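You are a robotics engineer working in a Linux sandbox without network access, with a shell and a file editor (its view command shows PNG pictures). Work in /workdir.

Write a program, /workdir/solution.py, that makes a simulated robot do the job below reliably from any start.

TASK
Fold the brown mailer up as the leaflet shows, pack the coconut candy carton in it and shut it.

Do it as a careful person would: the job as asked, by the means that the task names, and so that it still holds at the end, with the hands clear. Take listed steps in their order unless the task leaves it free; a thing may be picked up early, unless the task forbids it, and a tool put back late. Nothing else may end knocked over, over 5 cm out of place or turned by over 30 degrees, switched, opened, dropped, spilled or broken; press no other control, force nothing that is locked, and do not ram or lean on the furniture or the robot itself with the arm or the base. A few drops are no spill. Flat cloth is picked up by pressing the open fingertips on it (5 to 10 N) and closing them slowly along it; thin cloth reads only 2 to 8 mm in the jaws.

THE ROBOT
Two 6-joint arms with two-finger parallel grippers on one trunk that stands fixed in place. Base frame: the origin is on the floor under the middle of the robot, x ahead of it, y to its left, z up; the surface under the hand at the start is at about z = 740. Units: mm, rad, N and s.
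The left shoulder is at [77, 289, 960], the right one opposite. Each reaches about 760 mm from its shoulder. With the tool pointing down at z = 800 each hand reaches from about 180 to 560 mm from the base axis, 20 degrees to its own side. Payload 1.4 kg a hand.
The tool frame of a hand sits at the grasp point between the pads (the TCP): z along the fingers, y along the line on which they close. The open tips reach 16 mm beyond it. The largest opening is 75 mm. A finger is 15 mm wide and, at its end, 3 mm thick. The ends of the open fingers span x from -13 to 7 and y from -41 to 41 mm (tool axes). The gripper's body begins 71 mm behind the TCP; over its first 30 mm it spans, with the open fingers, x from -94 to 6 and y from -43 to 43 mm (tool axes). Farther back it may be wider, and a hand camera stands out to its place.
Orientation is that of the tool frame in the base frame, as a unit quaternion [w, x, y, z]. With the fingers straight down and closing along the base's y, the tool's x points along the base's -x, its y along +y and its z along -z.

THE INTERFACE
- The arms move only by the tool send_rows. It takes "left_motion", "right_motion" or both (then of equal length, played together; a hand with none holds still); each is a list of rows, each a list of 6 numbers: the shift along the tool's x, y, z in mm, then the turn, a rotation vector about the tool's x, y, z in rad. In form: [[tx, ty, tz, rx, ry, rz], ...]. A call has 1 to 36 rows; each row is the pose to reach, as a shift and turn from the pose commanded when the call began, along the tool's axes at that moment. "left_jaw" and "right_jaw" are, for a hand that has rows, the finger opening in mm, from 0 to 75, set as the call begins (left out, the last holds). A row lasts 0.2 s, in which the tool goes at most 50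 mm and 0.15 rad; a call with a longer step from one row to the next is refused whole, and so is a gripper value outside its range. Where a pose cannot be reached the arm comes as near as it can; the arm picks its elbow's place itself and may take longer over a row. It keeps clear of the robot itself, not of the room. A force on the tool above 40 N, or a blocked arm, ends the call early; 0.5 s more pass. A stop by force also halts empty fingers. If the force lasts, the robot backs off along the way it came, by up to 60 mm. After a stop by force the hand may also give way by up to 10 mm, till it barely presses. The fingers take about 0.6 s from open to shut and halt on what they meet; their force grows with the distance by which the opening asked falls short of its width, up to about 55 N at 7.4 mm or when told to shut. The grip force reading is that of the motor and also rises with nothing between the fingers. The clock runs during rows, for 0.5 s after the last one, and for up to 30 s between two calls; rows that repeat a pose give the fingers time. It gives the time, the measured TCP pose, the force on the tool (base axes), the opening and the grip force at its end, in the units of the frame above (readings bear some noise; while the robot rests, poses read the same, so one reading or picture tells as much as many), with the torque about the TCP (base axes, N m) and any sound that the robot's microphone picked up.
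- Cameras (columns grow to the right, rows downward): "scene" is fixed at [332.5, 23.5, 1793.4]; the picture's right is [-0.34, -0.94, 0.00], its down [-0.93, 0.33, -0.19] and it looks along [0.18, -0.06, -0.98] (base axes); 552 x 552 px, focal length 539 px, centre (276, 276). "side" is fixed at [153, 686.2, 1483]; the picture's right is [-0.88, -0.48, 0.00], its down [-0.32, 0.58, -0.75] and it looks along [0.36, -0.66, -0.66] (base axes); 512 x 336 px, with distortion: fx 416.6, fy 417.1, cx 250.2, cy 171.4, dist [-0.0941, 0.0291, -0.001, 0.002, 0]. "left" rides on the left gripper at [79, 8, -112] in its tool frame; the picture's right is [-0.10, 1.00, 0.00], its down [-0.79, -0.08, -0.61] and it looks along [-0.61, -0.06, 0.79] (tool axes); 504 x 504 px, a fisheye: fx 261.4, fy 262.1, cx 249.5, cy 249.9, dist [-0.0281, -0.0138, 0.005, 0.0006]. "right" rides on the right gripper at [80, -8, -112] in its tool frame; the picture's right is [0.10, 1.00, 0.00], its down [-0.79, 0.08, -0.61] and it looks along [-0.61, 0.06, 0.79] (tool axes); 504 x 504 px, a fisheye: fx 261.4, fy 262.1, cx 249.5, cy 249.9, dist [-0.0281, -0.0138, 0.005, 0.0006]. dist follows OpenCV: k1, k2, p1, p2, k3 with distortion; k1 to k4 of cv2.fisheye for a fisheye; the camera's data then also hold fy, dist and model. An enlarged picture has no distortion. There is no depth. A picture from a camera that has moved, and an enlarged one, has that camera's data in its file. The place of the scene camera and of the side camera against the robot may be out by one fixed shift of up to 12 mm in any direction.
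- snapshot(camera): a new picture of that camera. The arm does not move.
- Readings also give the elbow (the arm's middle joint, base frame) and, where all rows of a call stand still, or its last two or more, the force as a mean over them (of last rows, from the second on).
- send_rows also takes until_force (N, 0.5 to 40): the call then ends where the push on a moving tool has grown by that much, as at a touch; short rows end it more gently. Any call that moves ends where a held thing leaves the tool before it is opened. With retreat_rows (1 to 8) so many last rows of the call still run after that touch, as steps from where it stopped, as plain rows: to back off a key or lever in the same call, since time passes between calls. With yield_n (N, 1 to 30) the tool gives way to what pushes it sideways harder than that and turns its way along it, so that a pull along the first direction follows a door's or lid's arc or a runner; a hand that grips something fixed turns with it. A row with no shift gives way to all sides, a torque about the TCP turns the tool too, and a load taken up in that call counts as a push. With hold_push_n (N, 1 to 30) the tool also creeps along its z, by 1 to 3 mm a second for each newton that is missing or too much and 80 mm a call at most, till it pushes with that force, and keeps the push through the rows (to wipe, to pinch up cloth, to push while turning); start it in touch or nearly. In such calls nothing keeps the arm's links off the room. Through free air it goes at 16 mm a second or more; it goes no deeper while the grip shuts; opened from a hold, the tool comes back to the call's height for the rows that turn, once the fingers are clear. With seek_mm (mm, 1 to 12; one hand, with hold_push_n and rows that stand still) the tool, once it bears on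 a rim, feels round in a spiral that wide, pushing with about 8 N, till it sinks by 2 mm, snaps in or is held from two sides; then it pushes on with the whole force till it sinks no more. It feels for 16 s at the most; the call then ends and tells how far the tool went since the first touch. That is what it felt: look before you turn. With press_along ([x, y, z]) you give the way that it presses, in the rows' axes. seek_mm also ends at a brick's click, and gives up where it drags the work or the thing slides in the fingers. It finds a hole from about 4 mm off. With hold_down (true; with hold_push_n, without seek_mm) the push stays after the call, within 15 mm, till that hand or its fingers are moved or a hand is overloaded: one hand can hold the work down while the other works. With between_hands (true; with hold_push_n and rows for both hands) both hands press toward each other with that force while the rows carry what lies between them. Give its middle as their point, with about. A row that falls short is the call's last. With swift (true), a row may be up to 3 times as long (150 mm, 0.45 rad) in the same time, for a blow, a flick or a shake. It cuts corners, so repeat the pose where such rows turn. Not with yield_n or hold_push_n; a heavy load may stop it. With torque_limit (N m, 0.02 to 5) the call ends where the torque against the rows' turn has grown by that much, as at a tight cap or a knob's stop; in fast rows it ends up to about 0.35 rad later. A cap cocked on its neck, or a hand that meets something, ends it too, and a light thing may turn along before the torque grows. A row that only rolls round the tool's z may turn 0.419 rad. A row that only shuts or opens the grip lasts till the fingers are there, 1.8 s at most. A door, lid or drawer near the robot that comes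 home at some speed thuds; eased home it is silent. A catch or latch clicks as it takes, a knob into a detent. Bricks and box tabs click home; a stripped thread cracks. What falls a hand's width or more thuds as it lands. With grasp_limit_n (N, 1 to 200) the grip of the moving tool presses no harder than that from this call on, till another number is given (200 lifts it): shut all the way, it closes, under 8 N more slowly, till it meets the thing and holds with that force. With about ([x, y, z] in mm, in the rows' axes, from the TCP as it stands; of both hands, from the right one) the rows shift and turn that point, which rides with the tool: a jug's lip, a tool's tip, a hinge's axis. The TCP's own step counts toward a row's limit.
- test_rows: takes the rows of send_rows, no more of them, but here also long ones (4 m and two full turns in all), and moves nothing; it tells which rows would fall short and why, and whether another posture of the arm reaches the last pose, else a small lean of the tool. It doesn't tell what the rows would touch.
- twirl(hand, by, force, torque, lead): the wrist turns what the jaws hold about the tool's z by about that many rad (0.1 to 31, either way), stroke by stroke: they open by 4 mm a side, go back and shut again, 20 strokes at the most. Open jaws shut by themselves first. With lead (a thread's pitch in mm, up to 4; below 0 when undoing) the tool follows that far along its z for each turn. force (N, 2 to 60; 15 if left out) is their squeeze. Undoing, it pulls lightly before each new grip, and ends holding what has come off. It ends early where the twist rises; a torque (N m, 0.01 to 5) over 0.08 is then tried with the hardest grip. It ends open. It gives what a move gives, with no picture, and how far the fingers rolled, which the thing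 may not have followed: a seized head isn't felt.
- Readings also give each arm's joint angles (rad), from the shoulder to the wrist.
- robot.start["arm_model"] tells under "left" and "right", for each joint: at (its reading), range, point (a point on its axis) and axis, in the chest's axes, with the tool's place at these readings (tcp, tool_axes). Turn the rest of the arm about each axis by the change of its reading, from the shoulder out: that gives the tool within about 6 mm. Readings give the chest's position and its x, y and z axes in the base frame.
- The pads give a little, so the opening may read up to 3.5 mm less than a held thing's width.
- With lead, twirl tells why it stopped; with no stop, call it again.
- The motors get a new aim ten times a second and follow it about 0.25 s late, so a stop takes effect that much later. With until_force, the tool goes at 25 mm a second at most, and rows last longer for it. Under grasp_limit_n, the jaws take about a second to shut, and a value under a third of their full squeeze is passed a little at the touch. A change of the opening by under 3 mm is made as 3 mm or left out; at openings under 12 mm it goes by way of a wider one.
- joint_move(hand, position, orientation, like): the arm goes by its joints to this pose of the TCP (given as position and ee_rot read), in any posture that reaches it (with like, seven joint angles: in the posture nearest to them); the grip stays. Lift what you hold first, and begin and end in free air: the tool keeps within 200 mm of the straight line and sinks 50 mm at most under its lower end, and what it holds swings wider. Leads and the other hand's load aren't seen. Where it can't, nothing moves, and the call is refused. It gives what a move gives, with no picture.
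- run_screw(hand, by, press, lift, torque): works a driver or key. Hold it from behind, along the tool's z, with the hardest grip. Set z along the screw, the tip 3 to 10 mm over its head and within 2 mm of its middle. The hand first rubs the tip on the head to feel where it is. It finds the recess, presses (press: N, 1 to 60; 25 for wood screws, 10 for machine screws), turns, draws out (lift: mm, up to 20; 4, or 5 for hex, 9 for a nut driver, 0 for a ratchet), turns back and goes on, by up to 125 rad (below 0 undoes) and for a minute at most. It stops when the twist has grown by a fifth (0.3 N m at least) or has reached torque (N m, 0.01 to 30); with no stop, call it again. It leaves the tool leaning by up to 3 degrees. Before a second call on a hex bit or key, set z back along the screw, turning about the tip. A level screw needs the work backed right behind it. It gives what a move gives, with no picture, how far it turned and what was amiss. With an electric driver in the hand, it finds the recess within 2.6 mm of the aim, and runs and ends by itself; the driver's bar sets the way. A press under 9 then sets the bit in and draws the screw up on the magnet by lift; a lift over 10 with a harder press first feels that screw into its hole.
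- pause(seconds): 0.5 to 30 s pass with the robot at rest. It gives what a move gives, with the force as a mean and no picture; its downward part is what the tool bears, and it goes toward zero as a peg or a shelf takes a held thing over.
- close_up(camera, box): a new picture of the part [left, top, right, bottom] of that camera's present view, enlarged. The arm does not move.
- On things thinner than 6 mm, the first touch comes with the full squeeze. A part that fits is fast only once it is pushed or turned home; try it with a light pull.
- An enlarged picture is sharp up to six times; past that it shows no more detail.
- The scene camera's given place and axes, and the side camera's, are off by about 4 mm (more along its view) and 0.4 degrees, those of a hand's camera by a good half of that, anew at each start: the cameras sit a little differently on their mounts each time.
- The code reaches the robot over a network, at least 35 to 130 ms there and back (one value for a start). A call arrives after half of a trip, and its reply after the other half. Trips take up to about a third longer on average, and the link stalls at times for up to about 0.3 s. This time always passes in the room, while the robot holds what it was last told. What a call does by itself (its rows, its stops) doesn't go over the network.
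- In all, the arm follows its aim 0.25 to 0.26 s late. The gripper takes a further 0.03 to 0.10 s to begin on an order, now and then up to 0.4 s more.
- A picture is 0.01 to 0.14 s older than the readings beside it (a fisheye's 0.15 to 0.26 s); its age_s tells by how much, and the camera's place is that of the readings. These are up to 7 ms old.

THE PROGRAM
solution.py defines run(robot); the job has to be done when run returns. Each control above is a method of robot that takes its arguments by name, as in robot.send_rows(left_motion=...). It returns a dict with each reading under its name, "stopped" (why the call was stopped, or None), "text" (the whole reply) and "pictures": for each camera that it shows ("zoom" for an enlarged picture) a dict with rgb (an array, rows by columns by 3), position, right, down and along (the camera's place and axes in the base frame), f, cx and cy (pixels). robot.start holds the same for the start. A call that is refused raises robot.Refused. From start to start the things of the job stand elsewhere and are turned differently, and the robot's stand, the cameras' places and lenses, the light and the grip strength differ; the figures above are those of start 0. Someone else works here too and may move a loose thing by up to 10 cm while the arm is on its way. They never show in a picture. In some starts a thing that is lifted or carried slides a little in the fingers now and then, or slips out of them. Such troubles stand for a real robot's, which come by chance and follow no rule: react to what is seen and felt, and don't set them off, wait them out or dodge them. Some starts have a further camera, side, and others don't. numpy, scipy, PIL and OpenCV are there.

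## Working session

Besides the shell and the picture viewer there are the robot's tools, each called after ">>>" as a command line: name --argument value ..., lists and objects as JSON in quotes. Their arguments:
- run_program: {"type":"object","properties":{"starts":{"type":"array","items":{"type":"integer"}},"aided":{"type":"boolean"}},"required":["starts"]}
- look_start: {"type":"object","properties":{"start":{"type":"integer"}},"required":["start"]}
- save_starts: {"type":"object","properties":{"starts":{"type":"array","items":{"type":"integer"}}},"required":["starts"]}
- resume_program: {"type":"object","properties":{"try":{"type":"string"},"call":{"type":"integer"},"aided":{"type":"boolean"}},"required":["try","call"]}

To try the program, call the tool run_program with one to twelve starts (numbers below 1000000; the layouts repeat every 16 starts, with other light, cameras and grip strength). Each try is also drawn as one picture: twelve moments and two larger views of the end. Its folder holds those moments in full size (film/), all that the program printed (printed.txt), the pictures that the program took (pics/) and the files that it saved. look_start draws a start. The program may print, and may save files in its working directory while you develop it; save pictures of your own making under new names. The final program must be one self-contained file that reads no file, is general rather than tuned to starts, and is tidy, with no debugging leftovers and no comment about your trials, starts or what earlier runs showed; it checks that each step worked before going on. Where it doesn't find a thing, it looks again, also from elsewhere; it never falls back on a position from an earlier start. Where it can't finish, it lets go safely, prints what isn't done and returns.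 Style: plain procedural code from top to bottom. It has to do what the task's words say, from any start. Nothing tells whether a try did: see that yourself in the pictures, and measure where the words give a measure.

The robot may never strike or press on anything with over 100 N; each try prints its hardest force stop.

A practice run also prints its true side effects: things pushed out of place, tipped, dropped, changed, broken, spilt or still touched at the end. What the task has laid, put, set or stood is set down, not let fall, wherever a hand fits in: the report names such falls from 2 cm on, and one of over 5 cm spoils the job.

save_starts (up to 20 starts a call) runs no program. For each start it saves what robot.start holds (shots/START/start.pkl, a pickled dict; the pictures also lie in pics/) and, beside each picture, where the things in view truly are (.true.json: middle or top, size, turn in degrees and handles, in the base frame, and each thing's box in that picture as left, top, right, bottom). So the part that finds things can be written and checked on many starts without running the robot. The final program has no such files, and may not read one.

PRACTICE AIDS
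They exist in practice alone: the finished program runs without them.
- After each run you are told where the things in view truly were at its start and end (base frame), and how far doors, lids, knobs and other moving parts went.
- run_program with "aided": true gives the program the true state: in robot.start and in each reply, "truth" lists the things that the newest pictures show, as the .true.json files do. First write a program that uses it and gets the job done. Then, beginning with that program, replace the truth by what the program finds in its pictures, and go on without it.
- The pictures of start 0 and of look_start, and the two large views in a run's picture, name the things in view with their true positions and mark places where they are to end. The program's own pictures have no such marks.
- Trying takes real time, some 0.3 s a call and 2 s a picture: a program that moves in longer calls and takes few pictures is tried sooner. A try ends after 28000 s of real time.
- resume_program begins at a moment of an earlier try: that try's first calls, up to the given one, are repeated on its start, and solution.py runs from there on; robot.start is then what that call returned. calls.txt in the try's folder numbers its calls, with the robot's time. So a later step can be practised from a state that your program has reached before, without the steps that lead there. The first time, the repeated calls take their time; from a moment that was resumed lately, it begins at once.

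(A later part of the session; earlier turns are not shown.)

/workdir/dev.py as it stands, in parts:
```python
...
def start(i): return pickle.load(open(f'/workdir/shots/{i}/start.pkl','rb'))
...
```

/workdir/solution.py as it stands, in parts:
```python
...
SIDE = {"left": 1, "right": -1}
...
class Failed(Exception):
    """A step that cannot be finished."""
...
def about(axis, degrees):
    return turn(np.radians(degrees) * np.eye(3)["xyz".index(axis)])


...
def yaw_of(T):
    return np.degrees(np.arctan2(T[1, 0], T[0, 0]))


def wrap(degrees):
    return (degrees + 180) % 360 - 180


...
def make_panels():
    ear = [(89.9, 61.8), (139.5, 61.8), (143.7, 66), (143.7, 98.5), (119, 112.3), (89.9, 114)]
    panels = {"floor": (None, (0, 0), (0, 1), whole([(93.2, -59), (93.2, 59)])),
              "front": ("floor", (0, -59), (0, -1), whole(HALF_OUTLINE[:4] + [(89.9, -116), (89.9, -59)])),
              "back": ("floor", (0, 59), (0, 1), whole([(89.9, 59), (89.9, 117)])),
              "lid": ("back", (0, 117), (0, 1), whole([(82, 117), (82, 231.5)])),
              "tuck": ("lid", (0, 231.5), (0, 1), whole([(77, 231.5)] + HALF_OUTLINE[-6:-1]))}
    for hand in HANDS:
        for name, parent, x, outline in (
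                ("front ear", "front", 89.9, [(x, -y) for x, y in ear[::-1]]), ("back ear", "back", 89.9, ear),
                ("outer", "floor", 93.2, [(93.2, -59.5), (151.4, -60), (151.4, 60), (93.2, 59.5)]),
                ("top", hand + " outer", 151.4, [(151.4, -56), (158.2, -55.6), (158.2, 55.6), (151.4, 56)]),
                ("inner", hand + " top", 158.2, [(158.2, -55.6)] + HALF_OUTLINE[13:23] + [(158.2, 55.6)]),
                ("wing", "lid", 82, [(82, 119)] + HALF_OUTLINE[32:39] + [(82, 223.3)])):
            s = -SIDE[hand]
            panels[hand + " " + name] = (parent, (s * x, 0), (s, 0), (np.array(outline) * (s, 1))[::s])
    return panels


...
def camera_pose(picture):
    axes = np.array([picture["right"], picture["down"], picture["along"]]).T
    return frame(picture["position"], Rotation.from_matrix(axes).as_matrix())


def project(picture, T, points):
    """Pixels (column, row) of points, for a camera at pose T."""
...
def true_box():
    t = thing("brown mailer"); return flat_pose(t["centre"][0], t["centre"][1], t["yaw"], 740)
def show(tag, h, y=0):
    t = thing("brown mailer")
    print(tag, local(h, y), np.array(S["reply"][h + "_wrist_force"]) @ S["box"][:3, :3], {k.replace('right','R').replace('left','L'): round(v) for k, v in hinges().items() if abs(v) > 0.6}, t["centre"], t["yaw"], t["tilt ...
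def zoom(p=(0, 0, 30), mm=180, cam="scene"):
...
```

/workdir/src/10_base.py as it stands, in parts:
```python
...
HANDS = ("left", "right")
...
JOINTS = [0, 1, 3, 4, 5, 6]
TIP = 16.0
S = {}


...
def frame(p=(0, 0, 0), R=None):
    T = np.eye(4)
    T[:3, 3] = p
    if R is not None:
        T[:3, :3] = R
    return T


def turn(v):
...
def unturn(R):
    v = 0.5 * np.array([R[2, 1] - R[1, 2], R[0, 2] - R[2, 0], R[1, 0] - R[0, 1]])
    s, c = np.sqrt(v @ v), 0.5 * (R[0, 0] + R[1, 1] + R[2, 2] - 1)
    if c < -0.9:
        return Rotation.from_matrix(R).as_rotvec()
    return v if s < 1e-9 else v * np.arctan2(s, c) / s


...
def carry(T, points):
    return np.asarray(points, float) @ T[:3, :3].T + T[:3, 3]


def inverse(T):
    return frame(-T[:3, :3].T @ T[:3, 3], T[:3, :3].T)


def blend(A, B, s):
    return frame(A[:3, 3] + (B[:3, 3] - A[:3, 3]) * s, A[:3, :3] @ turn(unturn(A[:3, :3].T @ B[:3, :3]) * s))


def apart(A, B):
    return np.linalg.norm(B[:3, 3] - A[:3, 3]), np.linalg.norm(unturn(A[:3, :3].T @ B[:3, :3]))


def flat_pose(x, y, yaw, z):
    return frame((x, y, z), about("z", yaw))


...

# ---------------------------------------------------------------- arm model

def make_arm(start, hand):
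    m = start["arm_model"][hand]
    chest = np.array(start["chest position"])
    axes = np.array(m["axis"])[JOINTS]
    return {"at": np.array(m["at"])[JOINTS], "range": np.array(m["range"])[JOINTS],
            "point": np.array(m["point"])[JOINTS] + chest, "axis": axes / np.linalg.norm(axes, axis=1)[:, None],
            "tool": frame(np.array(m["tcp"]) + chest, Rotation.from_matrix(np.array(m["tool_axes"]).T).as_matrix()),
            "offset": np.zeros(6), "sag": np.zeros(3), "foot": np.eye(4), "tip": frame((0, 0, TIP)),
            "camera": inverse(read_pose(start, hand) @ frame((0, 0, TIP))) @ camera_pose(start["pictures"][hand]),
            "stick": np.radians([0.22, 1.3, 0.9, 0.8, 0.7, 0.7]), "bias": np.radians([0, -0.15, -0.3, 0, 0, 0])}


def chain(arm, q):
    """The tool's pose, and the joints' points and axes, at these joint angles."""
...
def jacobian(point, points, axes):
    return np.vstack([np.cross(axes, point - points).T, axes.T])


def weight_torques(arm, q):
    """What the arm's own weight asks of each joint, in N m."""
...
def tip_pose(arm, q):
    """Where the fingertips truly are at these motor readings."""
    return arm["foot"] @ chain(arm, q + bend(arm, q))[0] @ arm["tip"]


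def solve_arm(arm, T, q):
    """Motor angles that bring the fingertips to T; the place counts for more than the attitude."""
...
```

```bash
cd /workdir; head -8 runs/012_start3/calls.txt | cut -c1-200; ls -la --time-style=full-iso runs/012_start*/{printed.txt,free.pkl,solution.py,pics/000_left.png} | cut -c30-
python3 - <<'E'
s=open('src/10_base.py').read()
a=s.index('# ---------------------------------------------------------------- arm model')
s=s[:a]+'''def heading(degrees):
    return np.array([np.cos(np.radians(degrees)), np.sin(np.radians(degrees)), 0])


def attitude(toward, lean, camera):
    """The tool's axes when its wrist leans that many degrees toward one heading, with its camera toward another."""
    z = -np.sin(np.radians(lean)) * heading(toward) - np.cos(np.radians(lean)) * UP
    x = turn(np.radians(lean) * heading(toward + 90)) @ heading(camera)
    return np.array([x, np.cross(z, x), z]).T


'''+s[a:]
s=s.replace('TIP = 16.0\n','TIP = 16.0\nUP = np.array([0, 0, 1.0])\n')
s=s.replace(''' @ camera_pose(start["pictures"][hand]),
            "stick": np.radians([0.22, 1.3, 0.9, 0.8, 0.7, 0.7]), "bias": np.radians([0, -0.15, -0.3, 0, 0, 0])}''',''' @ camera_pose(start["pictures"][hand])}''')
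open('src/10_base.py','w').write(s)
E
cat > src/20_move.py <<'E'


# ---------------------------------------------------------------- moving
# The joints are springs with friction, so each command runs ahead of its aim by what friction and load will take.

STIFFNESS = np.array([80, 80, 80, 10, 10, 10.0])
STICK = np.radians([0.33, 0.28, 0.33, 0.66, 0.7, 0.72])
STICK_UNDER_LOAD = np.radians([0.12, 0.122, 0.125, 0.5, 0.9, 0.7])
DROOP = np.radians([0, 0.15, 0.1, 0, 0, 0])
NO_PUSH = np.zeros(3)


def angles(hand):
    return np.array(S["reply"][hand + "_joint angles"])[JOINTS]


def tip(hand):
    return tip_pose(S["arm"][hand], angles(hand))


def aim(hand):
    return tip_pose(S["arm"][hand], S["aim"][hand])


def read_pose(reply, hand):
    w, x, y, z = reply[hand + "_ee_rot"]
    return frame(reply[hand + "_position"], Rotation.from_quat([x, y, z, w]).as_matrix())


def rest(seconds=0.5):
    S["reply"] = S["robot"].pause(seconds=seconds)


def take_stock(hand, q):
    """Start anew from a command of these motor angles."""
    S["sent"][hand], S["aim"][hand] = chain(S["arm"][hand], q)[0], np.array(q)
    S["lead"][hand], S["trim"][hand] = np.zeros(6), np.zeros(6)


def jump(hand, q):
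    """Go by the joints to these angles, in free air; afterwards the commanded pose is known exactly."""
    T = chain(S["arm"][hand], q)[0]
    x, y, z, w = Rotation.from_matrix(T[:3, :3]).as_quat()
    S["reply"] = S["robot"].joint_move(hand=hand, position=[float(v) for v in T[:3, 3]],
                                       orientation=[float(v) for v in (w, x, y, z)],
                                       like=[float(v) for v in np.insert(q, 2, 0)])
    take_stock(hand, q)


def send(commands, jaws=None, **options):
    """Play lists of commanded motor angles, one list for each hand that moves."""
    count = max(len(c) for c in commands.values())
    poses = {h: [chain(S["arm"][h], c[min(i, len(c) - 1)])[0] for i in range(count)] for h, c in commands.items()}
    rows = {h: [] for h in poses}
    for i in range(count):
        before = {h: poses[h][i - 1] if i else S["sent"][h] for h in poses}
        parts = max(int(max(d / 48, a / 0.145)) + 1 for d, a in (apart(before[h], poses[h][i]) for h in poses))
        for h in poses:
            rows[h] += [blend(before[h], poses[h][i], (k + 1) / parts) for k in range(parts)]
    for first in range(0, len(next(iter(rows.values()))), 36):
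        call = dict(options)
        for h in rows:
            steps = [inverse(S["sent"][h]) @ T for T in rows[h][first:first + 36]]
            call[h + "_motion"] = [[float(v) for v in np.r_[T[:3, 3], unturn(T[:3, :3])]] for T in steps]
            S["sent"][h] = rows[h][first:first + 36][-1]
            if jaws and h in jaws:
                call[h + "_jaw"] = float(jaws[h])
        S["reply"] = S["robot"].send_rows(**call)
        if S["reply"]["stopped"] or "out of reach" in S["reply"]["text"]:
            note("STOP", S["reply"]["stopped"], [l for l in S["reply"]["text"].split("\n") if "reach" in l])
            for h in rows:
                take_stock(h, angles(h))
            return False
    return True


def with_lead(hand, path, pushes):
    """Commands that run ahead of a path of motor angles by the joints' friction and by the wanted pushes (N)."""
    arm, before, out = S["arm"][hand], S["aim"][hand], []
    lead, trim = S["lead"][hand], S["trim"][hand]
    for q, push in zip(path, pushes):
        lead = np.clip(lead + (q - before) / np.radians(0.1), -1, 1)
        trim = trim * np.exp(-np.abs(q - before) / np.radians(8))
        T, points, axes = chain(arm, q)
        load = jacobian(carry(T, (0, 0, TIP)), points, axes)[:3].T @ push / 1000
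        friction = STICK + STICK_UNDER_LOAD * np.abs(load - weight_torques(arm, q))
        command = q - DROOP + trim + lead * friction + load / STIFFNESS
        out.append(np.clip(command, arm["range"][:, 0] + 0.01, arm["range"][:, 1] - 0.01))
        before = q
    S["aim"][hand], S["lead"][hand], S["trim"][hand] = before, lead, trim
    return out


def course(hand, stations, mm=40, degrees=8):
    """Commands along straight lines through fingertip poses; a station is a pose, or a pose and a push."""
    arm, q, path, pushes = S["arm"][hand], S["aim"][hand], [], []
    A, before = aim(hand), S["push"][hand]
    for station in stations:
        B, push = station if isinstance(station, tuple) else (station, NO_PUSH)
        d, a = apart(A, B)
        n = max(1, int(np.ceil(max(d / mm, np.degrees(a) / degrees, np.linalg.norm(push - before) / 6) - 0.01)))
        for k in range(1, n + 1):
            q, miss, twist = solve_arm(arm, blend(A, B, k / n), q)
            path.append(q)
            pushes.append(before + (push - before) * k / n)
        if miss > 1 or twist > 3:
            note("  short", hand, round(miss, 1), round(twist, 1), np.degrees(q).round())
        A, before = B, push
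    S["push"][hand] = before
    return with_lead(hand, path, pushes)


def glide(hand, *stations, mm=40, degrees=8, jaw=None, **options):
    return send({hand: course(hand, stations, mm, degrees)}, None if jaw is None else {hand: jaw}, **options)


def glide_both(stations, jaws=None):
    return send({h: course(h, s) for h, s in stations.items()}, jaws)


def settle(hand, mm=1.2):
    """In free air, bring the fingertips onto their aim with the three big joints."""
    arm, goal = S["arm"][hand], aim(hand)[:3, 3]
    for _ in range(3):
        miss = goal - tip(hand)[:3, 3]
        if np.linalg.norm(miss) < mm:
            return
        T, points, axes = chain(arm, angles(hand))
        step = np.linalg.solve(jacobian(carry(T, (0, 0, TIP)), points, axes)[:3, :3], miss)
        S["trim"][hand][:3] += 0.85 * step
        S["lead"][hand][:3] = np.where(np.abs(step) > np.radians(0.1), 0.85 * np.sign(step), S["lead"][hand][:3])
        send({hand: with_lead(hand, [S["aim"][hand]], [S["push"][hand]])})
E
cat > src/60_fold.py <<'E'


# ---------------------------------------------------------------- handling the mailer

def on_box(p, R):
    return S["box"] @ frame(p, R)


def box_push(force):
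    return S["box"][:3, :3] @ np.asarray(force, float)


def tip_on_box(hand):
    return (inverse(S["box"]) @ tip(hand))[:3, 3]


def raised(T, mm):
    return frame(T[:3, 3] + mm * UP, T[:3, :3])


def press_on(hand, T, newtons):
    """Come down on the board from a little above it, and keep it pressed to the table."""
    glide(hand, raised(T, 7), mm=25)
    settle(hand, 2)
    glide(hand, T, (T, -newtons * UP), mm=4)


def let_up(hand, mm=15):
    T = aim(hand)
    glide(hand, T, raised(T, mm), mm=20)


def arc(hinge, out, radius, degrees):
    return np.asarray(hinge, float) + radius * spoke(out, degrees)


def spoke(out, degrees):
    return np.cos(np.radians(degrees)) * heading(out) + np.sin(np.radians(degrees)) * UP


def pry_up(hand, hinge, out, camera, length, need, preload, top):
    """Lift a flap that lies on the table by the friction of a fingertip that bears on its edge."""
    R = attitude(out, 12, camera)
    corner = 3 * heading(out) - 0.9 * UP

    def edge(degrees, off=0):
        return on_box(arc(hinge, out, length + off, degrees) + corner, R)

    glide(hand, raised(edge(0, 9), 6), jaw=0)
    settle(hand, 1.5)
    down = -2.0 * UP
    glide(hand, edge(0, 9), (edge(0, 9), down), (edge(0), down - box_push(2 * heading(out))),
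          (edge(0), down - box_push((preload + 1) * heading(out))), mm=4)
    note("at the edge", hand)
    steps = np.linspace(0, top, 9)[1:]
    glide(hand, *[(edge(a), box_push(need * min(1, a / 14) * spoke(out, a + 90) - preload * spoke(out, a))) for a in steps])
    note("pried", hand)
    a = angle_about(hand, hinge, out)
    glide(hand, (edge(a), box_push(need / 2 * spoke(out, a + 90))), edge(a - 5, 20))
    note("let go", hand)


def angle_about(hand, hinge, out):
    d = tip_on_box(hand) - hinge
    return np.degrees(np.arctan2(d[2], d @ heading(out)))


def push_over(hand, hinge, out, R, radius, first, last, need):
    """Push a flap round its crease with the fingertips on its outer face, till they stand at the last angle."""
    def station(a, force):
        return on_box(arc(hinge, out, radius, a), R), box_push(force * spoke(out, a + 90))

    steps = np.linspace(first, last - 6, max(2, int((last - first) / 8)))
    glide(hand, *[station(a, need * min(1, (a - first) / 15)) for a in steps])
    for _ in range(6):
        now = angle_about(hand, hinge, out)
        note("pushed %.1f %.1f" % (now, need), hand)
        if now > last - 1:
            break
        lag = np.radians(np.degrees(np.arctan2(*((inverse(S["box"]) @ aim(hand))[:3, 3] - hinge) @ np.array([UP, heading(out)]).T)) - now) * radius
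        need += 0.16 * lag
        glide(hand, station(last, need))
E
cat > src/90_dev.py <<'E'


import pickle, time
np.set_printoptions(suppress=True, precision=1, linewidth=170)
NAMES={'front wall':'front','back wall':'back','lid':'lid','tuck flap':'tuck','lid tuck':'tuck'}
for _h in HANDS: NAMES.update({_h+' front ear':_h+' front ear',_h+' back ear':_h+' back ear',_h+' outer wall':_h+' outer',_h+' wall top':_h+' top',_h+' inner wall':_h+' inner',_h+' lid wing':_h+' wing'})
TRUE={'folds':{}}
class Counting:
    def __init__(s,robot,n=0): s.r=robot; s.n=n; s.start=robot.start; s.Refused=robot.Refused; s.read(robot.start)
    def read(s,r):
        for t in r.get('truth',[]):
            if 'now' in t and t['name'].startswith('brown mailer'):
                k=t['name'][13:]; TRUE['folds'][NAMES.get(k,'tuck' if 'tuck' in k else k)]=t['now']
            elif t['name']=='brown mailer': TRUE['box']=t
            elif t['name']=='coconut candy carton': TRUE['carton']=t
    def __getattr__(s,k):
        def f(**a):
            s.n+=1; r=getattr(s.r,k)(**a); s.read(r)
            w=[l for l in r['text'].split('\n') if 'sound' in l.lower() or 'click' in l or 'thud' in l]
            if w: print('   HEARD',s.n,w)
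            return r
        return f
def begin(robot,state=None):
    if state:
        d,t,n,st=pickle.load(open(state,'rb')); S.update(d); TRUE.update(t); S['robot']=Counting(robot,n); S['robot'].start=st; S['reply']=robot.start; return
    S.update(robot=Counting(robot), reply=robot.start, arm={h: make_arm(robot.start, h) for h in HANDS}, sent={}, aim={}, lead={}, trim={}, push={h:NO_PUSH for h in HANDS})
    for h in HANDS: take_stock(h,angles(h))
def checkpoint(name):
    pickle.dump(({k:v for k,v in S.items() if k not in('robot','fit')},TRUE,S['robot'].n,S['robot'].start),open(name+'.pkl','wb')); print('== %s call %d t %.0f'%(name,S['robot'].n,S['reply']['time']))
def tool(z, x):
    z = np.array(z, float); z /= np.linalg.norm(z); x = np.array(x, float); x -= z * (x @ z); x /= np.linalg.norm(x)
    return np.array([x, np.cross(z, x), z]).T
def at(p, R, y=0):
    return S["box"] @ frame(p, R) @ frame((0, -y, 0))
def true_box():
    t = TRUE['box']; return flat_pose(t["centre"][0], t["centre"][1], t["yaw"], 740)
SEEN={}
def note(tag,*rest):
    if len(rest)!=1 or rest[0] not in HANDS: print(tag,*rest); return
    h=rest[0]; t=TRUE.get('box'); ch={k:round(v) for k,v in TRUE['folds'].items() if abs(v-SEEN.get(k,0))>0.9}; SEEN.update(ch)
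    short=lambda k:k.replace('right ','R').replace('left ','L').replace('front ear','fe').replace('back ear','be')
    b='%d,%d,%d %d'%(*t['centre'],t['yaw'])+(' tilt %d'%t['tilt'] if t['tilt'] else '') if t else ''
    if b==SEEN.get('box'): b=''
    else: SEEN['box']=b
    print(tag,h[0],'%.0f,%.0f,%.1f'%tuple(tip_on_box(h)),'F%.0f,%.0f,%.0f'%tuple(np.array(S["reply"][h+"_wrist_force"])@S["box"][:3,:3]),' '.join(f'{short(k)}={v}' for k,v in ch.items()),b)
def zoom(p=(0, 0, 30), mm=180, cam="scene"):
    c = S["robot"].start["pictures"][cam]
    P = carry(S["box"], p); u, v = project(c, camera_pose(c), P); r = mm * c["f"] / np.linalg.norm(P - c["position"])
    H, W = c["rgb"].shape[:2]
    return S["robot"].close_up(camera=cam, box=[int(max(0, u - r)), int(max(0, v - r)), int(min(W, u + r)), int(min(H, v + r))])["pictures"]["zoom"]
def lean(az,t):
    a,t=np.radians(az),np.radians(t);return np.array((-np.cos(a)*np.sin(t),-np.sin(a)*np.sin(t),-np.cos(t)))
E
cat > exp.py <<'E'
def run(robot):
    begin(robot); S['arm']=pickle.load(open('/workdir/arm11.pkl','rb')); S['box']=true_box()
    jump('right',solve_arm(S['arm']['right'],frame((380,-260,900),attitude(0,0,180)),angles('right'))[0])
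    G=frame((-30,0,3),attitude(0,0,180))
    jump('left',solve_arm(S['arm']['left'],raised(S['box']@G,60),angles('left'))[0])
    press_on('left',S['box']@G,8); note('pressed','left')
    A,B=S['box'],flat_pose(450,0,0,740)
    glide('left',*[(blend(A,B,s)@G,-8*UP) for s in np.linspace(0,1,15)[1:]]); note('turned','left')
    let_up('left',60); S['box']=true_box(); note('up','left'); checkpoint('turned')
    glide('left',on_box((0,295,60),attitude(90,12,180)),jaw=0)
    H=frame((0,15,3),attitude(-90,35,180))
    glide('right',raised(S['box']@H,60),jaw=0); press_on('right',S['box']@H,14); note('hold','right')
    pry_up('left',np.array([0,59,1.5]),90,180,222.3,1.4,4,48); rest(2); note('rest','left'); checkpoint('pried')
    zoom((0,100,50),220,'side')
E
cat src/*.py exp.py > solution.py
```

```text
1 1.0 s joint_move
2 2.3 s joint_move
3 5.4 s send_rows
4 7.0 s pause
5 8.2 s send_rows
6 9.8 s pause
7 11.1 s send_rows
8 12.8 s pause
49 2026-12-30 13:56:18.119527437 +0000 runs/012_start11/free.pkl
81 1970-01-01 00:00:00.000000000 +0000 runs/012_start11/pics/000_left.png
 0 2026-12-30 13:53:56.882012235 +0000 runs/012_start11/printed.txt
08 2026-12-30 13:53:56.613276561 +0000 runs/012_start11/solution.py
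49 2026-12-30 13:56:09.623359318 +0000 runs/012_start3/free.pkl
42 1970-01-01 00:00:00.000000000 +0000 runs/012_start3/pics/000_left.png
 0 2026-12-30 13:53:55.849470947 +0000 runs/012_start3/printed.txt
08 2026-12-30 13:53:55.571675413 +0000 runs/012_start3/solution.py
```

>>> run_program --starts '[11]' --aided true

```text
start 11: the program ran to its end; ended at 53 s after 23 calls; force stops 3, the hardest at 118 N; side effects: none; picture: runs/013_start11/film.png
truly, at the start (base frame, mm): brown mailer middle [443.0, 19.0, 741.0], turned -85.0 degrees; coconut candy carton middle [644.0, -161.0, 756.0], turned 1.0 degrees; brown mailer inside top [447.0, 19.0, 743.0], turned -85.0 degrees; brown mailer right front ear middle [367.0, -105.0, 741.0], turned to -0.0 degrees (shut 90.0, open 0.0); brown mailer left front ear middle [346.0, 126.0, 741.0], turned to -0.0 degrees (shut 90.0, open 0.0); brown mailer right wall top middle [456.0, -136.0, 741.0], turned to 0.0 degrees (shut 90.0, open 0.0); brown mailer right inner wall middle [459.0, -167.0, 741.0], turned to 0.0 degrees (shut 90.0, open 0.0); brown mailer left outer wall middle [432.0, 141.0, 741.0], turned to -0.0 degrees (shut 90.0, open 0.0); brown mailer right outer wall middle [454.0, -103.0, 741.0], turned to -0.0 degrees (shut 90.0, open 0.0); brown mailer left wall top middle [429.0, 173.0, 741.0], turned to 0.0 degrees (shut 90.0, open 0.0); brown mailer left inner wall middle [426.0, 204.0, 741.0], turned to 0.0 degrees (shut 90.0, open 0.0); brown mailer front wall middle [355.0, 11.0, 741.0], turned to -0.0 degrees (shut 90.0, open 0.0); brown mailer left back ear middle [519.0, 142.0, 741.0], turned to 0.0 degrees (shut 90.0, open 0.0); brown mailer right back ear middle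 [539.0, -89.0, 741.0], turned to 0.0 degrees (shut 90.0, open 0.0); brown mailer back wall middle [530.0, 26.0, 741.0], turned to -0.0 degrees (shut 90.0, open 0.0); brown mailer left lid wing middle [608.0, 137.0, 741.0], turned to 0.0 degrees (shut 90.0, open 0.0)
truly, at the end (base frame, mm): brown mailer middle [480.0, -5.0, 742.0], turned -89.0 degrees; coconut candy carton middle [660.0, -193.0, 756.0], turned -13.0 degrees; brown mailer inside top [484.0, -5.0, 743.0], turned -89.0 degrees; brown mailer left back ear middle [565.0, 112.0, 742.0], turned to 0.1 degrees (shut 90.0, open 0.0); brown mailer front wall middle [392.0, -6.0, 742.0], turned to 0.0 degrees (shut 90.0, open 0.0); brown mailer left outer wall middle [479.0, 118.0, 742.0], turned to 0.1 degrees (shut 90.0, open 0.0); brown mailer back wall middle [568.0, -4.0, 742.0], turned to 0.0 degrees (shut 90.0, open 0.0); brown mailer left wall top middle [478.0, 150.0, 742.0], turned to 0.0 degrees (shut 90.0, open 0.0); brown mailer right outer wall middle [481.0, -127.0, 742.0], turned to 0.0 degrees (shut 90.0, open 0.0); brown mailer right front ear middle [394.0, -122.0, 742.0], turned to 0.1 degrees (shut 90.0, open 0.0); brown mailer left inner wall middle [478.0, 182.0, 742.0], turned to 0.0 degrees (shut 90.0, open 0.0); brown mailer left lid wing middle [655.0, 100.0, 742.0], turned to 0.1 degrees (shut 90.0, open 0.0); brown mailer right wall top middle [481.0, -160.0, 742.0], turned to 0.0 degrees (shut 90.0, open 0.0); brown mailer left front ear middle [392.0, 110.0, 742.0], turned to 0.1 degrees (shut 90.0, open 0.0); brown mailer lid middle [654.0, -3.0, 742.0], turned to -0.0 degrees (shut 90.0, open 0.0); brown mailer right back ear middle [568.0, -120.0, 742.0], turned to 0.2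 degrees (shut 90.0, open 0.0)
truly, parts that move: brown mailer right front ear turns from 90 (shut) to 0 (open) degrees: -0 at the start, -0 to 0.1 on the way, 0.1 at the end; brown mailer left front ear turns from 90 (shut) to 0 (open) degrees: -0 at the start, -0 to 0.1 on the way, 0.1 at the end; brown mailer right wall top turns from 90 (shut) to 0 (open) degrees: 0 at the start, 0 to 0 on the way, 0 at the end; brown mailer right inner wall turns from 90 (shut) to 0 (open) degrees: 0 at the start, 0 to 0 on the way, 0 at the end; brown mailer left outer wall turns from 90 (shut) to 0 (open) degrees: -0 at the start, -0 to 0.1 on the way, 0.1 at the end; brown mailer right outer wall turns from 90 (shut) to 0 (open) degrees: -0 at the start, -0 to 0.1 on the way, 0 at the end; brown mailer left wall top turns from 90 (shut) to 0 (open) degrees: 0 at the start, 0 to 0 on the way, 0 at the end; brown mailer left inner wall turns from 90 (shut) to 0 (open) degrees: 0 at the start, 0 to 0 on the way, 0 at the end
pressed l -31,-0,0.1 F-1,-1,10  443,19,741 -85
turned l -13,-41,3.7 F-8,-7,11  447,-17,741 -81
up l -30,-18,64.9 F-2,-1,-3  451,-22,742 -80
== turned call 9 t 13
  short left 18.1 58.2 [ 23.  91.  17.  39.  82. -56.]
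STOP stopped in row 7 (left hand): the force on the tool passed its limit at 40 N (the readings are from after the stop); the commanded pose is now the measured one []
STOP stopped in row 5 (right hand): the arm was blocked (hand on something outside); the commanded pose is now the measured one []
hold r 0,13,0.9 F1,-1,1  452,-21,741 -80
  short left 18.6 57.3 [ 23.  97.  17.  35.  83. -55.]
STOP stopped in row 17 (left hand): the force on the tool passed its limit at 45 N (the readings are from after the stop); the commanded pose is now the measured one []
  short left 18.6 57.3 [ 23.  98.  17.  34.  82. -56.]
  short left 18.6 57.3 [ 23.  98.  17.  34.  82. -56.]
  short left 18.2 55.2 [ 23.  97.  17.  37.  82. -55.]
  short left 18.2 55.2 [ 23.  97.  17.  37.  82. -55.]
STOP stopped in row 28 (left hand): the arm was blocked (hand on something outside); the commanded pose is now the measured one []
at the edge l -3,264,3.3 F-6,-8,3 Rbe=1 567,16,742 -109
  short left 17.9 55.0 [ 23.  94.  17.  39.  82. -55.]
  short left 17.6 54.6 [ 23.  92.  17.  42.  82. -55.]
  short left 17.3 54.0 [ 24.  89.  17.  46.  82. -55.]
  short left 16.9 53.1 [ 24.  86.  17.  49.  82. -54.]
  short left 16.5 52.1 [ 24.  84.  17.  53.  82. -54.]
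  short left 16.2 50.9 [ 25.  81.  17.  57.  82. -53.]
  short left 15.7 49.5 [ 26.  79.  17.  60.  82. -52.]
  short left 15.3 47.9 [ 26.  76.  17.  64.  82. -52.]
pried l -44,126,52.7 F-1,-1,-2  480,-5,742 -89
  short left 16.1 50.5 [ 25.  80.  17.  57.  82. -53.]
  short left 16.9 55.3 [ 24.  83.  17.  51.  82. -55.]
STOP stopped in row 5 (left hand): the force on the tool passed its limit at 118 N (the readings are from after the stop); the commanded pose is now the measured one []
let go l -59,111,29.8 F-2,-4,0  479,-5,741 -89
rest l -73,93,4.2 F2,1,-2  480,-5,742 -89
== pried call 22 t 53
```

```bash
cd /workdir
python3 - <<'E'
s=open('src/20_move.py').read()
s=s.replace('''            q, miss, twist = solve_arm(arm, blend(A, B, k / n), q)
            path.append(q)
''','''            q, miss, twist = solve_arm(arm, blend(A, B, k / n), q)
            if miss > 4 or twist > 12:
                raise Failed(f"the {hand} hand cannot reach {blend(A, B, k / n)[:3, 3].round()}")
            path.append(q)
''')
s=s.replace('''            note("STOP", S["reply"]["stopped"], [l for l in S["reply"]["text"].split("\\n") if "reach" in l])
            for h in rows:
                take_stock(h, angles(h))
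            return False
    return True
''','''            for h in rows:
                take_stock(h, angles(h))
            raise Failed("a move ended early: " + (S["reply"]["stopped"] or S["reply"]["text"].split("out of reach")[1][:150]))
''')
s=s.replace("    return send({hand: course","    send({hand: course").replace("    return send({h: course","    send({h: course")
s=s.replace('''    S["lead"][hand], S["trim"][hand] = np.zeros(6), np.zeros(6)
''','''    S["lead"][hand], S["trim"][hand], S["push"][hand] = np.zeros(6), np.zeros(6), NO_PUSH
''')
open('src/20_move.py','w').write(s)
E
cat > exp.py <<'E'
def run(robot):
    begin(robot); S['arm']=pickle.load(open('/workdir/arm11.pkl','rb')); S['box']=true_box()
    R={h:attitude(SIDE[h]*125,22,180) for h in HANDS}
    jump('right',solve_arm(S['arm']['right'],frame((420,-160,850),R['right']),angles('right'))[0])
    G=frame(carry(S['box'],(-30,0,3)),R['left'])
    jump('left',solve_arm(S['arm']['left'],raised(G,60),angles('left'))[0])
    glide('left',raised(G,30),jaw=0)
    press_on('left',G,8); note('pressed','left')
    for d in (20,40,60,80):
        glide('left',(frame(G[:3,3]+(0,d,0),R['left']),-8*UP),mm=10); note(f'drag {d}','left')
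    let_up('left',30); S['box']=true_box(); note('up','left')
    for k in range(3):
        A=S['box']; B=flat_pose(450,0,0,740); c=np.array([0,60,3.]); d=np.clip(wrap(-yaw_of(A)),-45,45)
        if abs(d)<2: break
        c0=carry(A,c); c1=carry(B,c)
        P={h:c0+SIDE[h]*90*heading(90-d/2) for h in HANDS}
        L={h:carry(inverse(A),P[h]) for h in HANDS}; print(L)
        glide_both({h:[frame(P[h]+25*UP,R[h]),frame(P[h]+6*UP,R[h])] for h in HANDS},{h:0 for h in HANDS})
        glide_both({h:[frame(P[h]+3*UP,R[h]),frame(P[h],R[h]),(frame(P[h],R[h]),-6*UP)] for h in HANDS}); note('pressed','left'); note('pressed','right')
        def pt(h,s): return c0+(c1-c0)*s+about('z',d*s)@(P[h]-c0)
        def way(h,s): v=pt(h,s+.01)-pt(h,s); return v/np.linalg.norm(v)
        glide_both({h:[(frame(pt(h,s),R[h]),-6*UP+3*way(h,s)) for s in np.linspace(0,1,9)] for h in HANDS})
        for h in HANDS: note('turned',h); print('  lag',(aim(h)-tip(h))[:3,3],'slip',carry(inverse(true_box()),tip(h)[:3,3])-L[h])
        glide_both({h:[aim(h),raised(aim(h),25)] for h in HANDS}); S['box']=true_box(); note('up','left')
    checkpoint('turned')
    assert abs(yaw_of(S['box']))<8
    glide('left',on_box((0,295,60),attitude(90,12,180)),jaw=0)
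    H=frame((0,15,3),attitude(-90,35,180))
    glide('right',raised(S['box']@H,40),jaw=0); press_on('right',S['box']@H,14); note('hold','right')
    pry_up('left',np.array([0,59,1.5]),90,180,222.3,1.4,4,48); rest(2); note('rest','left'); checkpoint('pried')
    zoom((0,100,50),220,'side')
E
cat src/*.py exp.py > solution.py
```

```text
(no output)
```

>>> run_program --starts '[11]' --aided true

```text
start 11: the program crashed; ended at 34 s after 25 calls; force stops 0; side effects: none; picture: runs/014_start11/film.png
truly, at the start (base frame, mm): brown mailer middle [443.0, 19.0, 741.0], turned -85.0 degrees; coconut candy carton middle [644.0, -161.0, 756.0], turned 1.0 degrees; brown mailer inside top [447.0, 19.0, 743.0], turned -85.0 degrees; brown mailer right front ear middle [367.0, -105.0, 741.0], turned to -0.0 degrees (shut 90.0, open 0.0); brown mailer left front ear middle [346.0, 126.0, 741.0], turned to -0.0 degrees (shut 90.0, open 0.0); brown mailer right wall top middle [456.0, -136.0, 741.0], turned to 0.0 degrees (shut 90.0, open 0.0); brown mailer right inner wall middle [459.0, -167.0, 741.0], turned to 0.0 degrees (shut 90.0, open 0.0); brown mailer left outer wall middle [432.0, 141.0, 741.0], turned to -0.0 degrees (shut 90.0, open 0.0); brown mailer right outer wall middle [454.0, -103.0, 741.0], turned to -0.0 degrees (shut 90.0, open 0.0); brown mailer left wall top middle [429.0, 173.0, 741.0], turned to 0.0 degrees (shut 90.0, open 0.0); brown mailer left inner wall middle [426.0, 204.0, 741.0], turned to 0.0 degrees (shut 90.0, open 0.0); brown mailer front wall middle [355.0, 11.0, 741.0], turned to -0.0 degrees (shut 90.0, open 0.0); brown mailer left back ear middle [519.0, 142.0, 741.0], turned to 0.0 degrees (shut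 90.0, open 0.0); brown mailer right back ear middle [539.0, -89.0, 741.0], turned to 0.0 degrees (shut 90.0, open 0.0); brown mailer back wall middle [530.0, 26.0, 741.0], turned to -0.0 degrees (shut 90.0, open 0.0); brown mailer left lid wing middle [608.0, 137.0, 741.0], turned to 0.0 degrees (shut 90.0, open 0.0)
truly, at the end (base frame, mm): brown mailer middle [436.0, 9.0, 742.0], turned -17.0 degrees; coconut candy carton middle [644.0, -161.0, 756.0], turned 1.0 degrees; brown mailer inside top [437.0, 13.0, 743.0], turned -17.0 degrees; brown mailer left lid wing middle [389.0, 208.0, 742.0], turned to 0.0 degrees (shut 90.0, open 0.0); brown mailer lid middle [488.0, 176.0, 742.0], turned to 0.0 degrees (shut 90.0, open 0.0); brown mailer back wall middle [462.0, 94.0, 742.0], turned to -0.0 degrees (shut 90.0, open 0.0); brown mailer front wall middle [409.0, -74.0, 742.0], turned to 0.0 degrees (shut 90.0, open 0.0); brown mailer left back ear middle [351.0, 127.0, 742.0], turned to 0.0 degrees (shut 90.0, open 0.0); brown mailer right outer wall middle [552.0, -27.0, 742.0], turned to 0.0 degrees (shut 90.0, open 0.0); brown mailer right front ear middle [520.0, -108.0, 742.0], turned to 0.0 degrees (shut 90.0, open 0.0); brown mailer right wall top middle [583.0, -37.0, 742.0], turned to -0.0 degrees (shut 90.0, open 0.0); brown mailer tuck flap middle [512.0, 255.0, 742.0], turned to 0.0 degrees (shut 90.0, open 0.0); brown mailer right back ear middle [572.0, 57.0, 742.0], turned to 0.1 degrees (shut 90.0, open 0.0); brown mailer right inner wall middle [614.0, -46.0, 742.0], turned to -0.0 degrees (shut 90.0, open 0.0); brown mailer left outer wall middle [319.0, 46.0, 742.0], turned to 0.0 degrees (shut 90.0, open 0.0); brown mailer right lid wing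 middle [587.0, 146.0, 742.0], turned to 0.0 degrees (shut 90.0, open 0.0)
truly, parts that move: brown mailer right front ear turns from 90 (shut) to 0 (open) degrees: -0 at the start, -0 to -0 on the way, 0 at the end; brown mailer left front ear turns from 90 (shut) to 0 (open) degrees: -0 at the start, -0 to -0 on the way, 0 at the end; brown mailer right wall top turns from 90 (shut) to 0 (open) degrees: 0 at the start, 0 to 0 on the way, -0 at the end; brown mailer right inner wall turns from 90 (shut) to 0 (open) degrees: 0 at the start, 0 to 0 on the way, -0 at the end; brown mailer left outer wall turns from 90 (shut) to 0 (open) degrees: -0 at the start, -0 to -0 on the way, 0 at the end; brown mailer right outer wall turns from 90 (shut) to 0 (open) degrees: -0 at the start, -0 to -0 on the way, 0 at the end; brown mailer left wall top turns from 90 (shut) to 0 (open) degrees: 0 at the start, 0 to 0 on the way, -0 at the end; brown mailer left inner wall turns from 90 (shut) to 0 (open) degrees: 0 at the start, 0 to 0 on the way, -0 at the end
pressed l -32,-3,0.3 F-1,-0,10  443,19,741 -85
drag 20 l -38,-2,1.6 F5,3,4  442,22,741 -85
drag 40 l -58,-1,1.4 F5,4,4  440,39,741 -86
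drag 60 l -77,-0,1.7 F5,4,4  439,56,741 -87
drag 80 l -95,2,2.1 F5,4,4  438,71,742 -88
up l -47,4,34.4 F0,-1,-2  438,76,742 -89
{'left': array([-82.5,  95.9,   3. ]), 'right': array([82.5, 24.1,  3. ])}
pressed l -86,93,0.3 F-2,-7,10  438,76,741 -89
pressed r 83,23,2.3 F1,-1,8  
turned l -70,-23,2.6 F-1,6,6  411,33,741 -55
  lag [ 2.  -2.9  0.4] slip [ -8.6 -28.9  -0.4]
turned r 102,46,2.3 F4,-8,6  
  lag [-1.7  2.1  0.7] slip [ 8.2  4.  -0.7]
up l -86,73,29.6 F0,-0,-2  411,33,742 -55
{'left': array([-48.4, 135.9,   3. ]), 'right': array([ 48.4, -15.9,   3. ])}
pressed l -51,137,1.3 F-0,-0,7  411,33,741 -55
pressed r 46,-17,1.8 F1,-1,8  
turned l -90,71,2.3 F1,6,3  425,16,741 -33
  lag [-1.7 -3.9  0.7] slip [-29.5 -30.2  -0.7]
turned r 88,25,2.2 F-1,-9,7  
  lag [2.2 1.5 0.8] slip [21.8 13.  -0.8]
up l -75,106,28.3 F-1,0,-4  425,16,742 -33
{'left': array([-25.6, 146.3,   3. ]), 'right': array([ 25.6, -26.3,   3. ])}
pressed l -28,147,1.2 F-1,-2,8  425,16,741 -33
pressed r 24,-28,2.2 F1,-1,7  
turned l -71,114,2.2 F5,5,4  435,9,741 -17
  lag [-2.6 -3.8  0.8] slip [-23.3 -13.7  -0.8]
turned r 60,-13,2.1 F-5,-8,7  
  lag [6.7 1.2 0.9] slip [17.5  1.3 -0.9]
up l -46,132,27.2 F-1,0,-3  436,9,742 -17
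== turned call 25 t 34
Traceback (most recent call last):
  File "solution.py", line 653, in run
    assert abs(yaw_of(S['box']))<8
           ^^^^^^^^^^^^^^^^^^^^^^^
AssertionError
```

```bash
cd /workdir; cat > exp.py <<'E'
def run(robot):
    begin(robot,'/workdir/runs/014_start11/turned.pkl')
    glide('left',on_box((0,295,60),attitude(90,12,180)),jaw=0)
    H=frame((0,15,3),attitude(-90,35,180))
    glide('right',raised(S['box']@H,40),jaw=0); press_on('right',S['box']@H,14); note('hold','right')
    pry_up('left',np.array([0,59,1.5]),90,180,222.3,1.4,4,48); rest(2); note('rest','left'); checkpoint('pried')
    zoom((0,100,50),220,'side')
E
cat src/*.py exp.py > solution.py
```

```text
(no output)
```

>>> resume_program --try "014_start11" --call 25 --aided true

```text
start 11: the program crashed; ended at 50 s after 13 calls; force stops 0; side effects: candy box is still touched; picture: runs/015_start11/film.png
truly, at the start (base frame, mm): brown mailer middle [443.0, 19.0, 741.0], turned -85.0 degrees; coconut candy carton middle [644.0, -161.0, 756.0], turned 1.0 degrees; brown mailer inside top [447.0, 19.0, 743.0], turned -85.0 degrees; brown mailer right front ear middle [367.0, -105.0, 741.0], turned to -0.0 degrees (shut 90.0, open 0.0); brown mailer left front ear middle [346.0, 126.0, 741.0], turned to -0.0 degrees (shut 90.0, open 0.0); brown mailer right wall top middle [456.0, -136.0, 741.0], turned to 0.0 degrees (shut 90.0, open 0.0); brown mailer right inner wall middle [459.0, -167.0, 741.0], turned to 0.0 degrees (shut 90.0, open 0.0); brown mailer left outer wall middle [432.0, 141.0, 741.0], turned to -0.0 degrees (shut 90.0, open 0.0); brown mailer right outer wall middle [454.0, -103.0, 741.0], turned to -0.0 degrees (shut 90.0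, open 0.0); brown mailer left wall top middle [429.0, 173.0, 741.0], turned to 0.0 degrees (shut 90.0, open 0.0); brown mailer left inner wall middle [426.0, 204.0, 741.0], turned to 0.0 degrees (shut 90.0, open 0.0); brown mailer front wall middle [355.0, 11.0, 741.0], turned to -0.0 degrees (shut 90.0, open 0.0); brown mailer left back ear middle [519.0, 142.0, 741.0], turned to 0.0 degrees (shut 90.0, open 0.0); brown mailer right back ear middle [539.0, -89.0, 741.0], turned to 0.0 degrees (shut 90.0, open 0.0); brown mailer back wall middle [530.0, 26.0, 741.0], turned to -0.0 degrees (shut 90.0, open 0.0); brown mailer left lid wing middle [608.0, 137.0, 741.0], turned to 0.0 degrees (shut 90.0, open 0.0)
truly, at the end (base frame, mm): brown mailer middle [436.0, 9.0, 741.0], turned -17.0 degrees; coconut candy carton middle [644.0, -161.0, 756.0], turned 1.0 degrees; brown mailer inside top [437.0, 13.0, 743.0], turned -17.0 degrees; brown mailer back wall middle [462.0, 93.0, 742.0], turned to 0.2 degrees (shut 90.0, open 0.0); brown mailer front wall middle [409.0, -74.0, 742.0], turned to 0.0 degrees (shut 90.0, open 0.0); brown mailer left outer wall middle [319.0, 46.0, 742.0], turned to 0.0 degrees (shut 90.0, open 0.0); brown mailer right outer wall middle [552.0, -27.0, 742.0], turned to 0.0 degrees (shut 90.0, open 0.0); brown mailer left back ear middle [351.0, 127.0, 742.0], turned to 0.0 degrees (shut 90.0, open 0.0); brown mailer right back ear middle [572.0, 57.0, 742.0], turned to 0.1 degrees (shut 90.0, open 0.0); brown mailer left front ear middle [299.0, -39.0, 742.0], turned to 0.0 degrees (shut 90.0, open 0.0); brown mailer right front ear middle [520.0, -108.0, 742.0], turned to 0.0 degrees (shut 90.0, open 0.0); brown mailer left wall top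 middle [288.0, 56.0, 742.0], turned to -0.0 degrees (shut 90.0, open 0.0); brown mailer right wall top middle [583.0, -37.0, 742.0], turned to -0.0 degrees (shut 90.0, open 0.0); brown mailer lid middle [488.0, 176.0, 742.0], turned to -0.3 degrees (shut 90.0, open 0.0); brown mailer left inner wall middle [257.0, 65.0, 742.0], turned to -0.0 degrees (shut 90.0, open 0.0); brown mailer tuck flap middle [512.0, 255.0, 742.0], turned to 1.1 degrees (shut 90.0, open 0.0)
truly, parts that move: brown mailer right front ear turns from 90 (shut) to 0 (open) degrees: -0 at the start, -0 to -0 on the way, 0 at the end; brown mailer left front ear turns from 90 (shut) to 0 (open) degrees: -0 at the start, -0 to -0 on the way, 0 at the end; brown mailer right wall top turns from 90 (shut) to 0 (open) degrees: 0 at the start, 0 to 0 on the way, -0 at the end; brown mailer right inner wall turns from 90 (shut) to 0 (open) degrees: 0 at the start, 0 to 0 on the way, -0 at the end; brown mailer left outer wall turns from 90 (shut) to 0 (open) degrees: -0 at the start, -0 to -0 on the way, 0 at the end; brown mailer right outer wall turns from 90 (shut) to 0 (open) degrees: -0 at the start, -0 to -0 on the way, 0 at the end; brown mailer left wall top turns from 90 (shut) to 0 (open) degrees: 0 at the start, 0 to 0 on the way, -0 at the end; brown mailer left inner wall turns from 90 (shut) to 0 (open) degrees: 0 at the start, 0 to 0 on the way, -0 at the end
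hold r -3,11,-1.0 F-1,-2,13  436,9,741 -17
at the edge l -3,282,-0.3 F6,9,-1  
  short left 1.5 2.3 [ 7. 58. 31. 85. 77. -7.]
pried l 25,187,161.2 F7,1,0 tuck=1 
  short left 2.2 2.8 [ 8. 58. 30. 85. 77. -6.]
Traceback (most recent call last):
  File "solution.py", line 633, in run
    pry_up('left',np.array([0,59,1.5]),90,180,222.3,1.4,4,48); rest(2); note('rest','left'); checkpoint('pried')
    ~~~~~~^^^^^^^^^^^^^^^^^^^^^^^^^^^^^^^^^^^^^^^^^^^^^^^^^^^
  File "solution.py", line 552, in pry_up
    glide(hand, (edge(a), box_push(need / 2 * spoke(out, a + 90))), edge(a - 5, 20))
    ~~~~~^^^^^^^^^^^^^^^^^^^^^^^^^^^^^^^^^^^^^^^^^^^^^^^^^^^^^^^^^^^^^^^^^^^^^^^^^^^
  File "solution.py", line 275, in glide
    send({hand: course(hand, stations, mm, degrees)}, None if jaw is None else {hand: jaw}, **options)
                ~~~~~~^^^^^^^^^^^^^^^^^^^^^^^^^^^^^
  File "solution.py", line 264, in course
    raise Failed(f"the {hand} hand cannot reach {blend(A, B, k / n)[:3, 3].round()}")
<run_path>.Failed: the left hand cannot reach [503. 229. 916.]
```

```bash
cd /workdir; cat > exp.py <<'E'
def run(robot):
    begin(robot,'/workdir/runs/014_start11/turned.pkl')
    glide('left',on_box((0,295,60),attitude(90,12,180)),jaw=0)
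    H=frame((0,15,3),attitude(-90,35,180))
    glide('right',raised(S['box']@H,40),jaw=0); press_on('right',S['box']@H,10); note('hold','right')
    hand='left'; hinge=np.array([0,59,1.5]); out=90
    for gap,t,P in ((0,12,4),(24,12,4),(24,28,4),(24,45,4),(0,30,4)):
        print('--',gap,t,P); R=attitude(out,t,180); tr=np.radians(t)
        fw=-np.cos(tr)*heading(out)+np.sin(tr)*UP
        off=(gap/2*fw+(3*np.sin(tr)-1.5)*UP) if gap else (-3*fw+(6*np.sin(tr)-1.5)*UP)
        edge=lambda a,o=0: on_box(arc(hinge,out,222.3+o,a)+off,R)
        glide(hand,raised(edge(0,9),15),raised(edge(0,9),5),jaw=gap); settle(hand,1.5)
        glide(hand,edge(0,9),(edge(0,9),-2*UP),mm=4); note(' table %.1f'%(off[2]+1.5),hand)
        glide(hand,(edge(0),-2*UP-box_push(2*heading(out))),(edge(0),-2*UP-box_push((P+1)*heading(out))),mm=4); note(' edge %.0f'%(281.3+off[1]),hand)
        r=S['robot'].close_up(camera='left',box=[170,150,330,310])
        for a in (1,3,6,9):
            glide(hand,(edge(a),box_push(1.4*min(1,a/14)*spoke(out,a+90)-P*spoke(out,a)))); note('  a %d'%a,hand)
        rest(2); note('  2s',hand)
        glide(hand,edge(9),edge(7,20))
E
cat src/*.py exp.py > solution.py
```

```text
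(no output)
```

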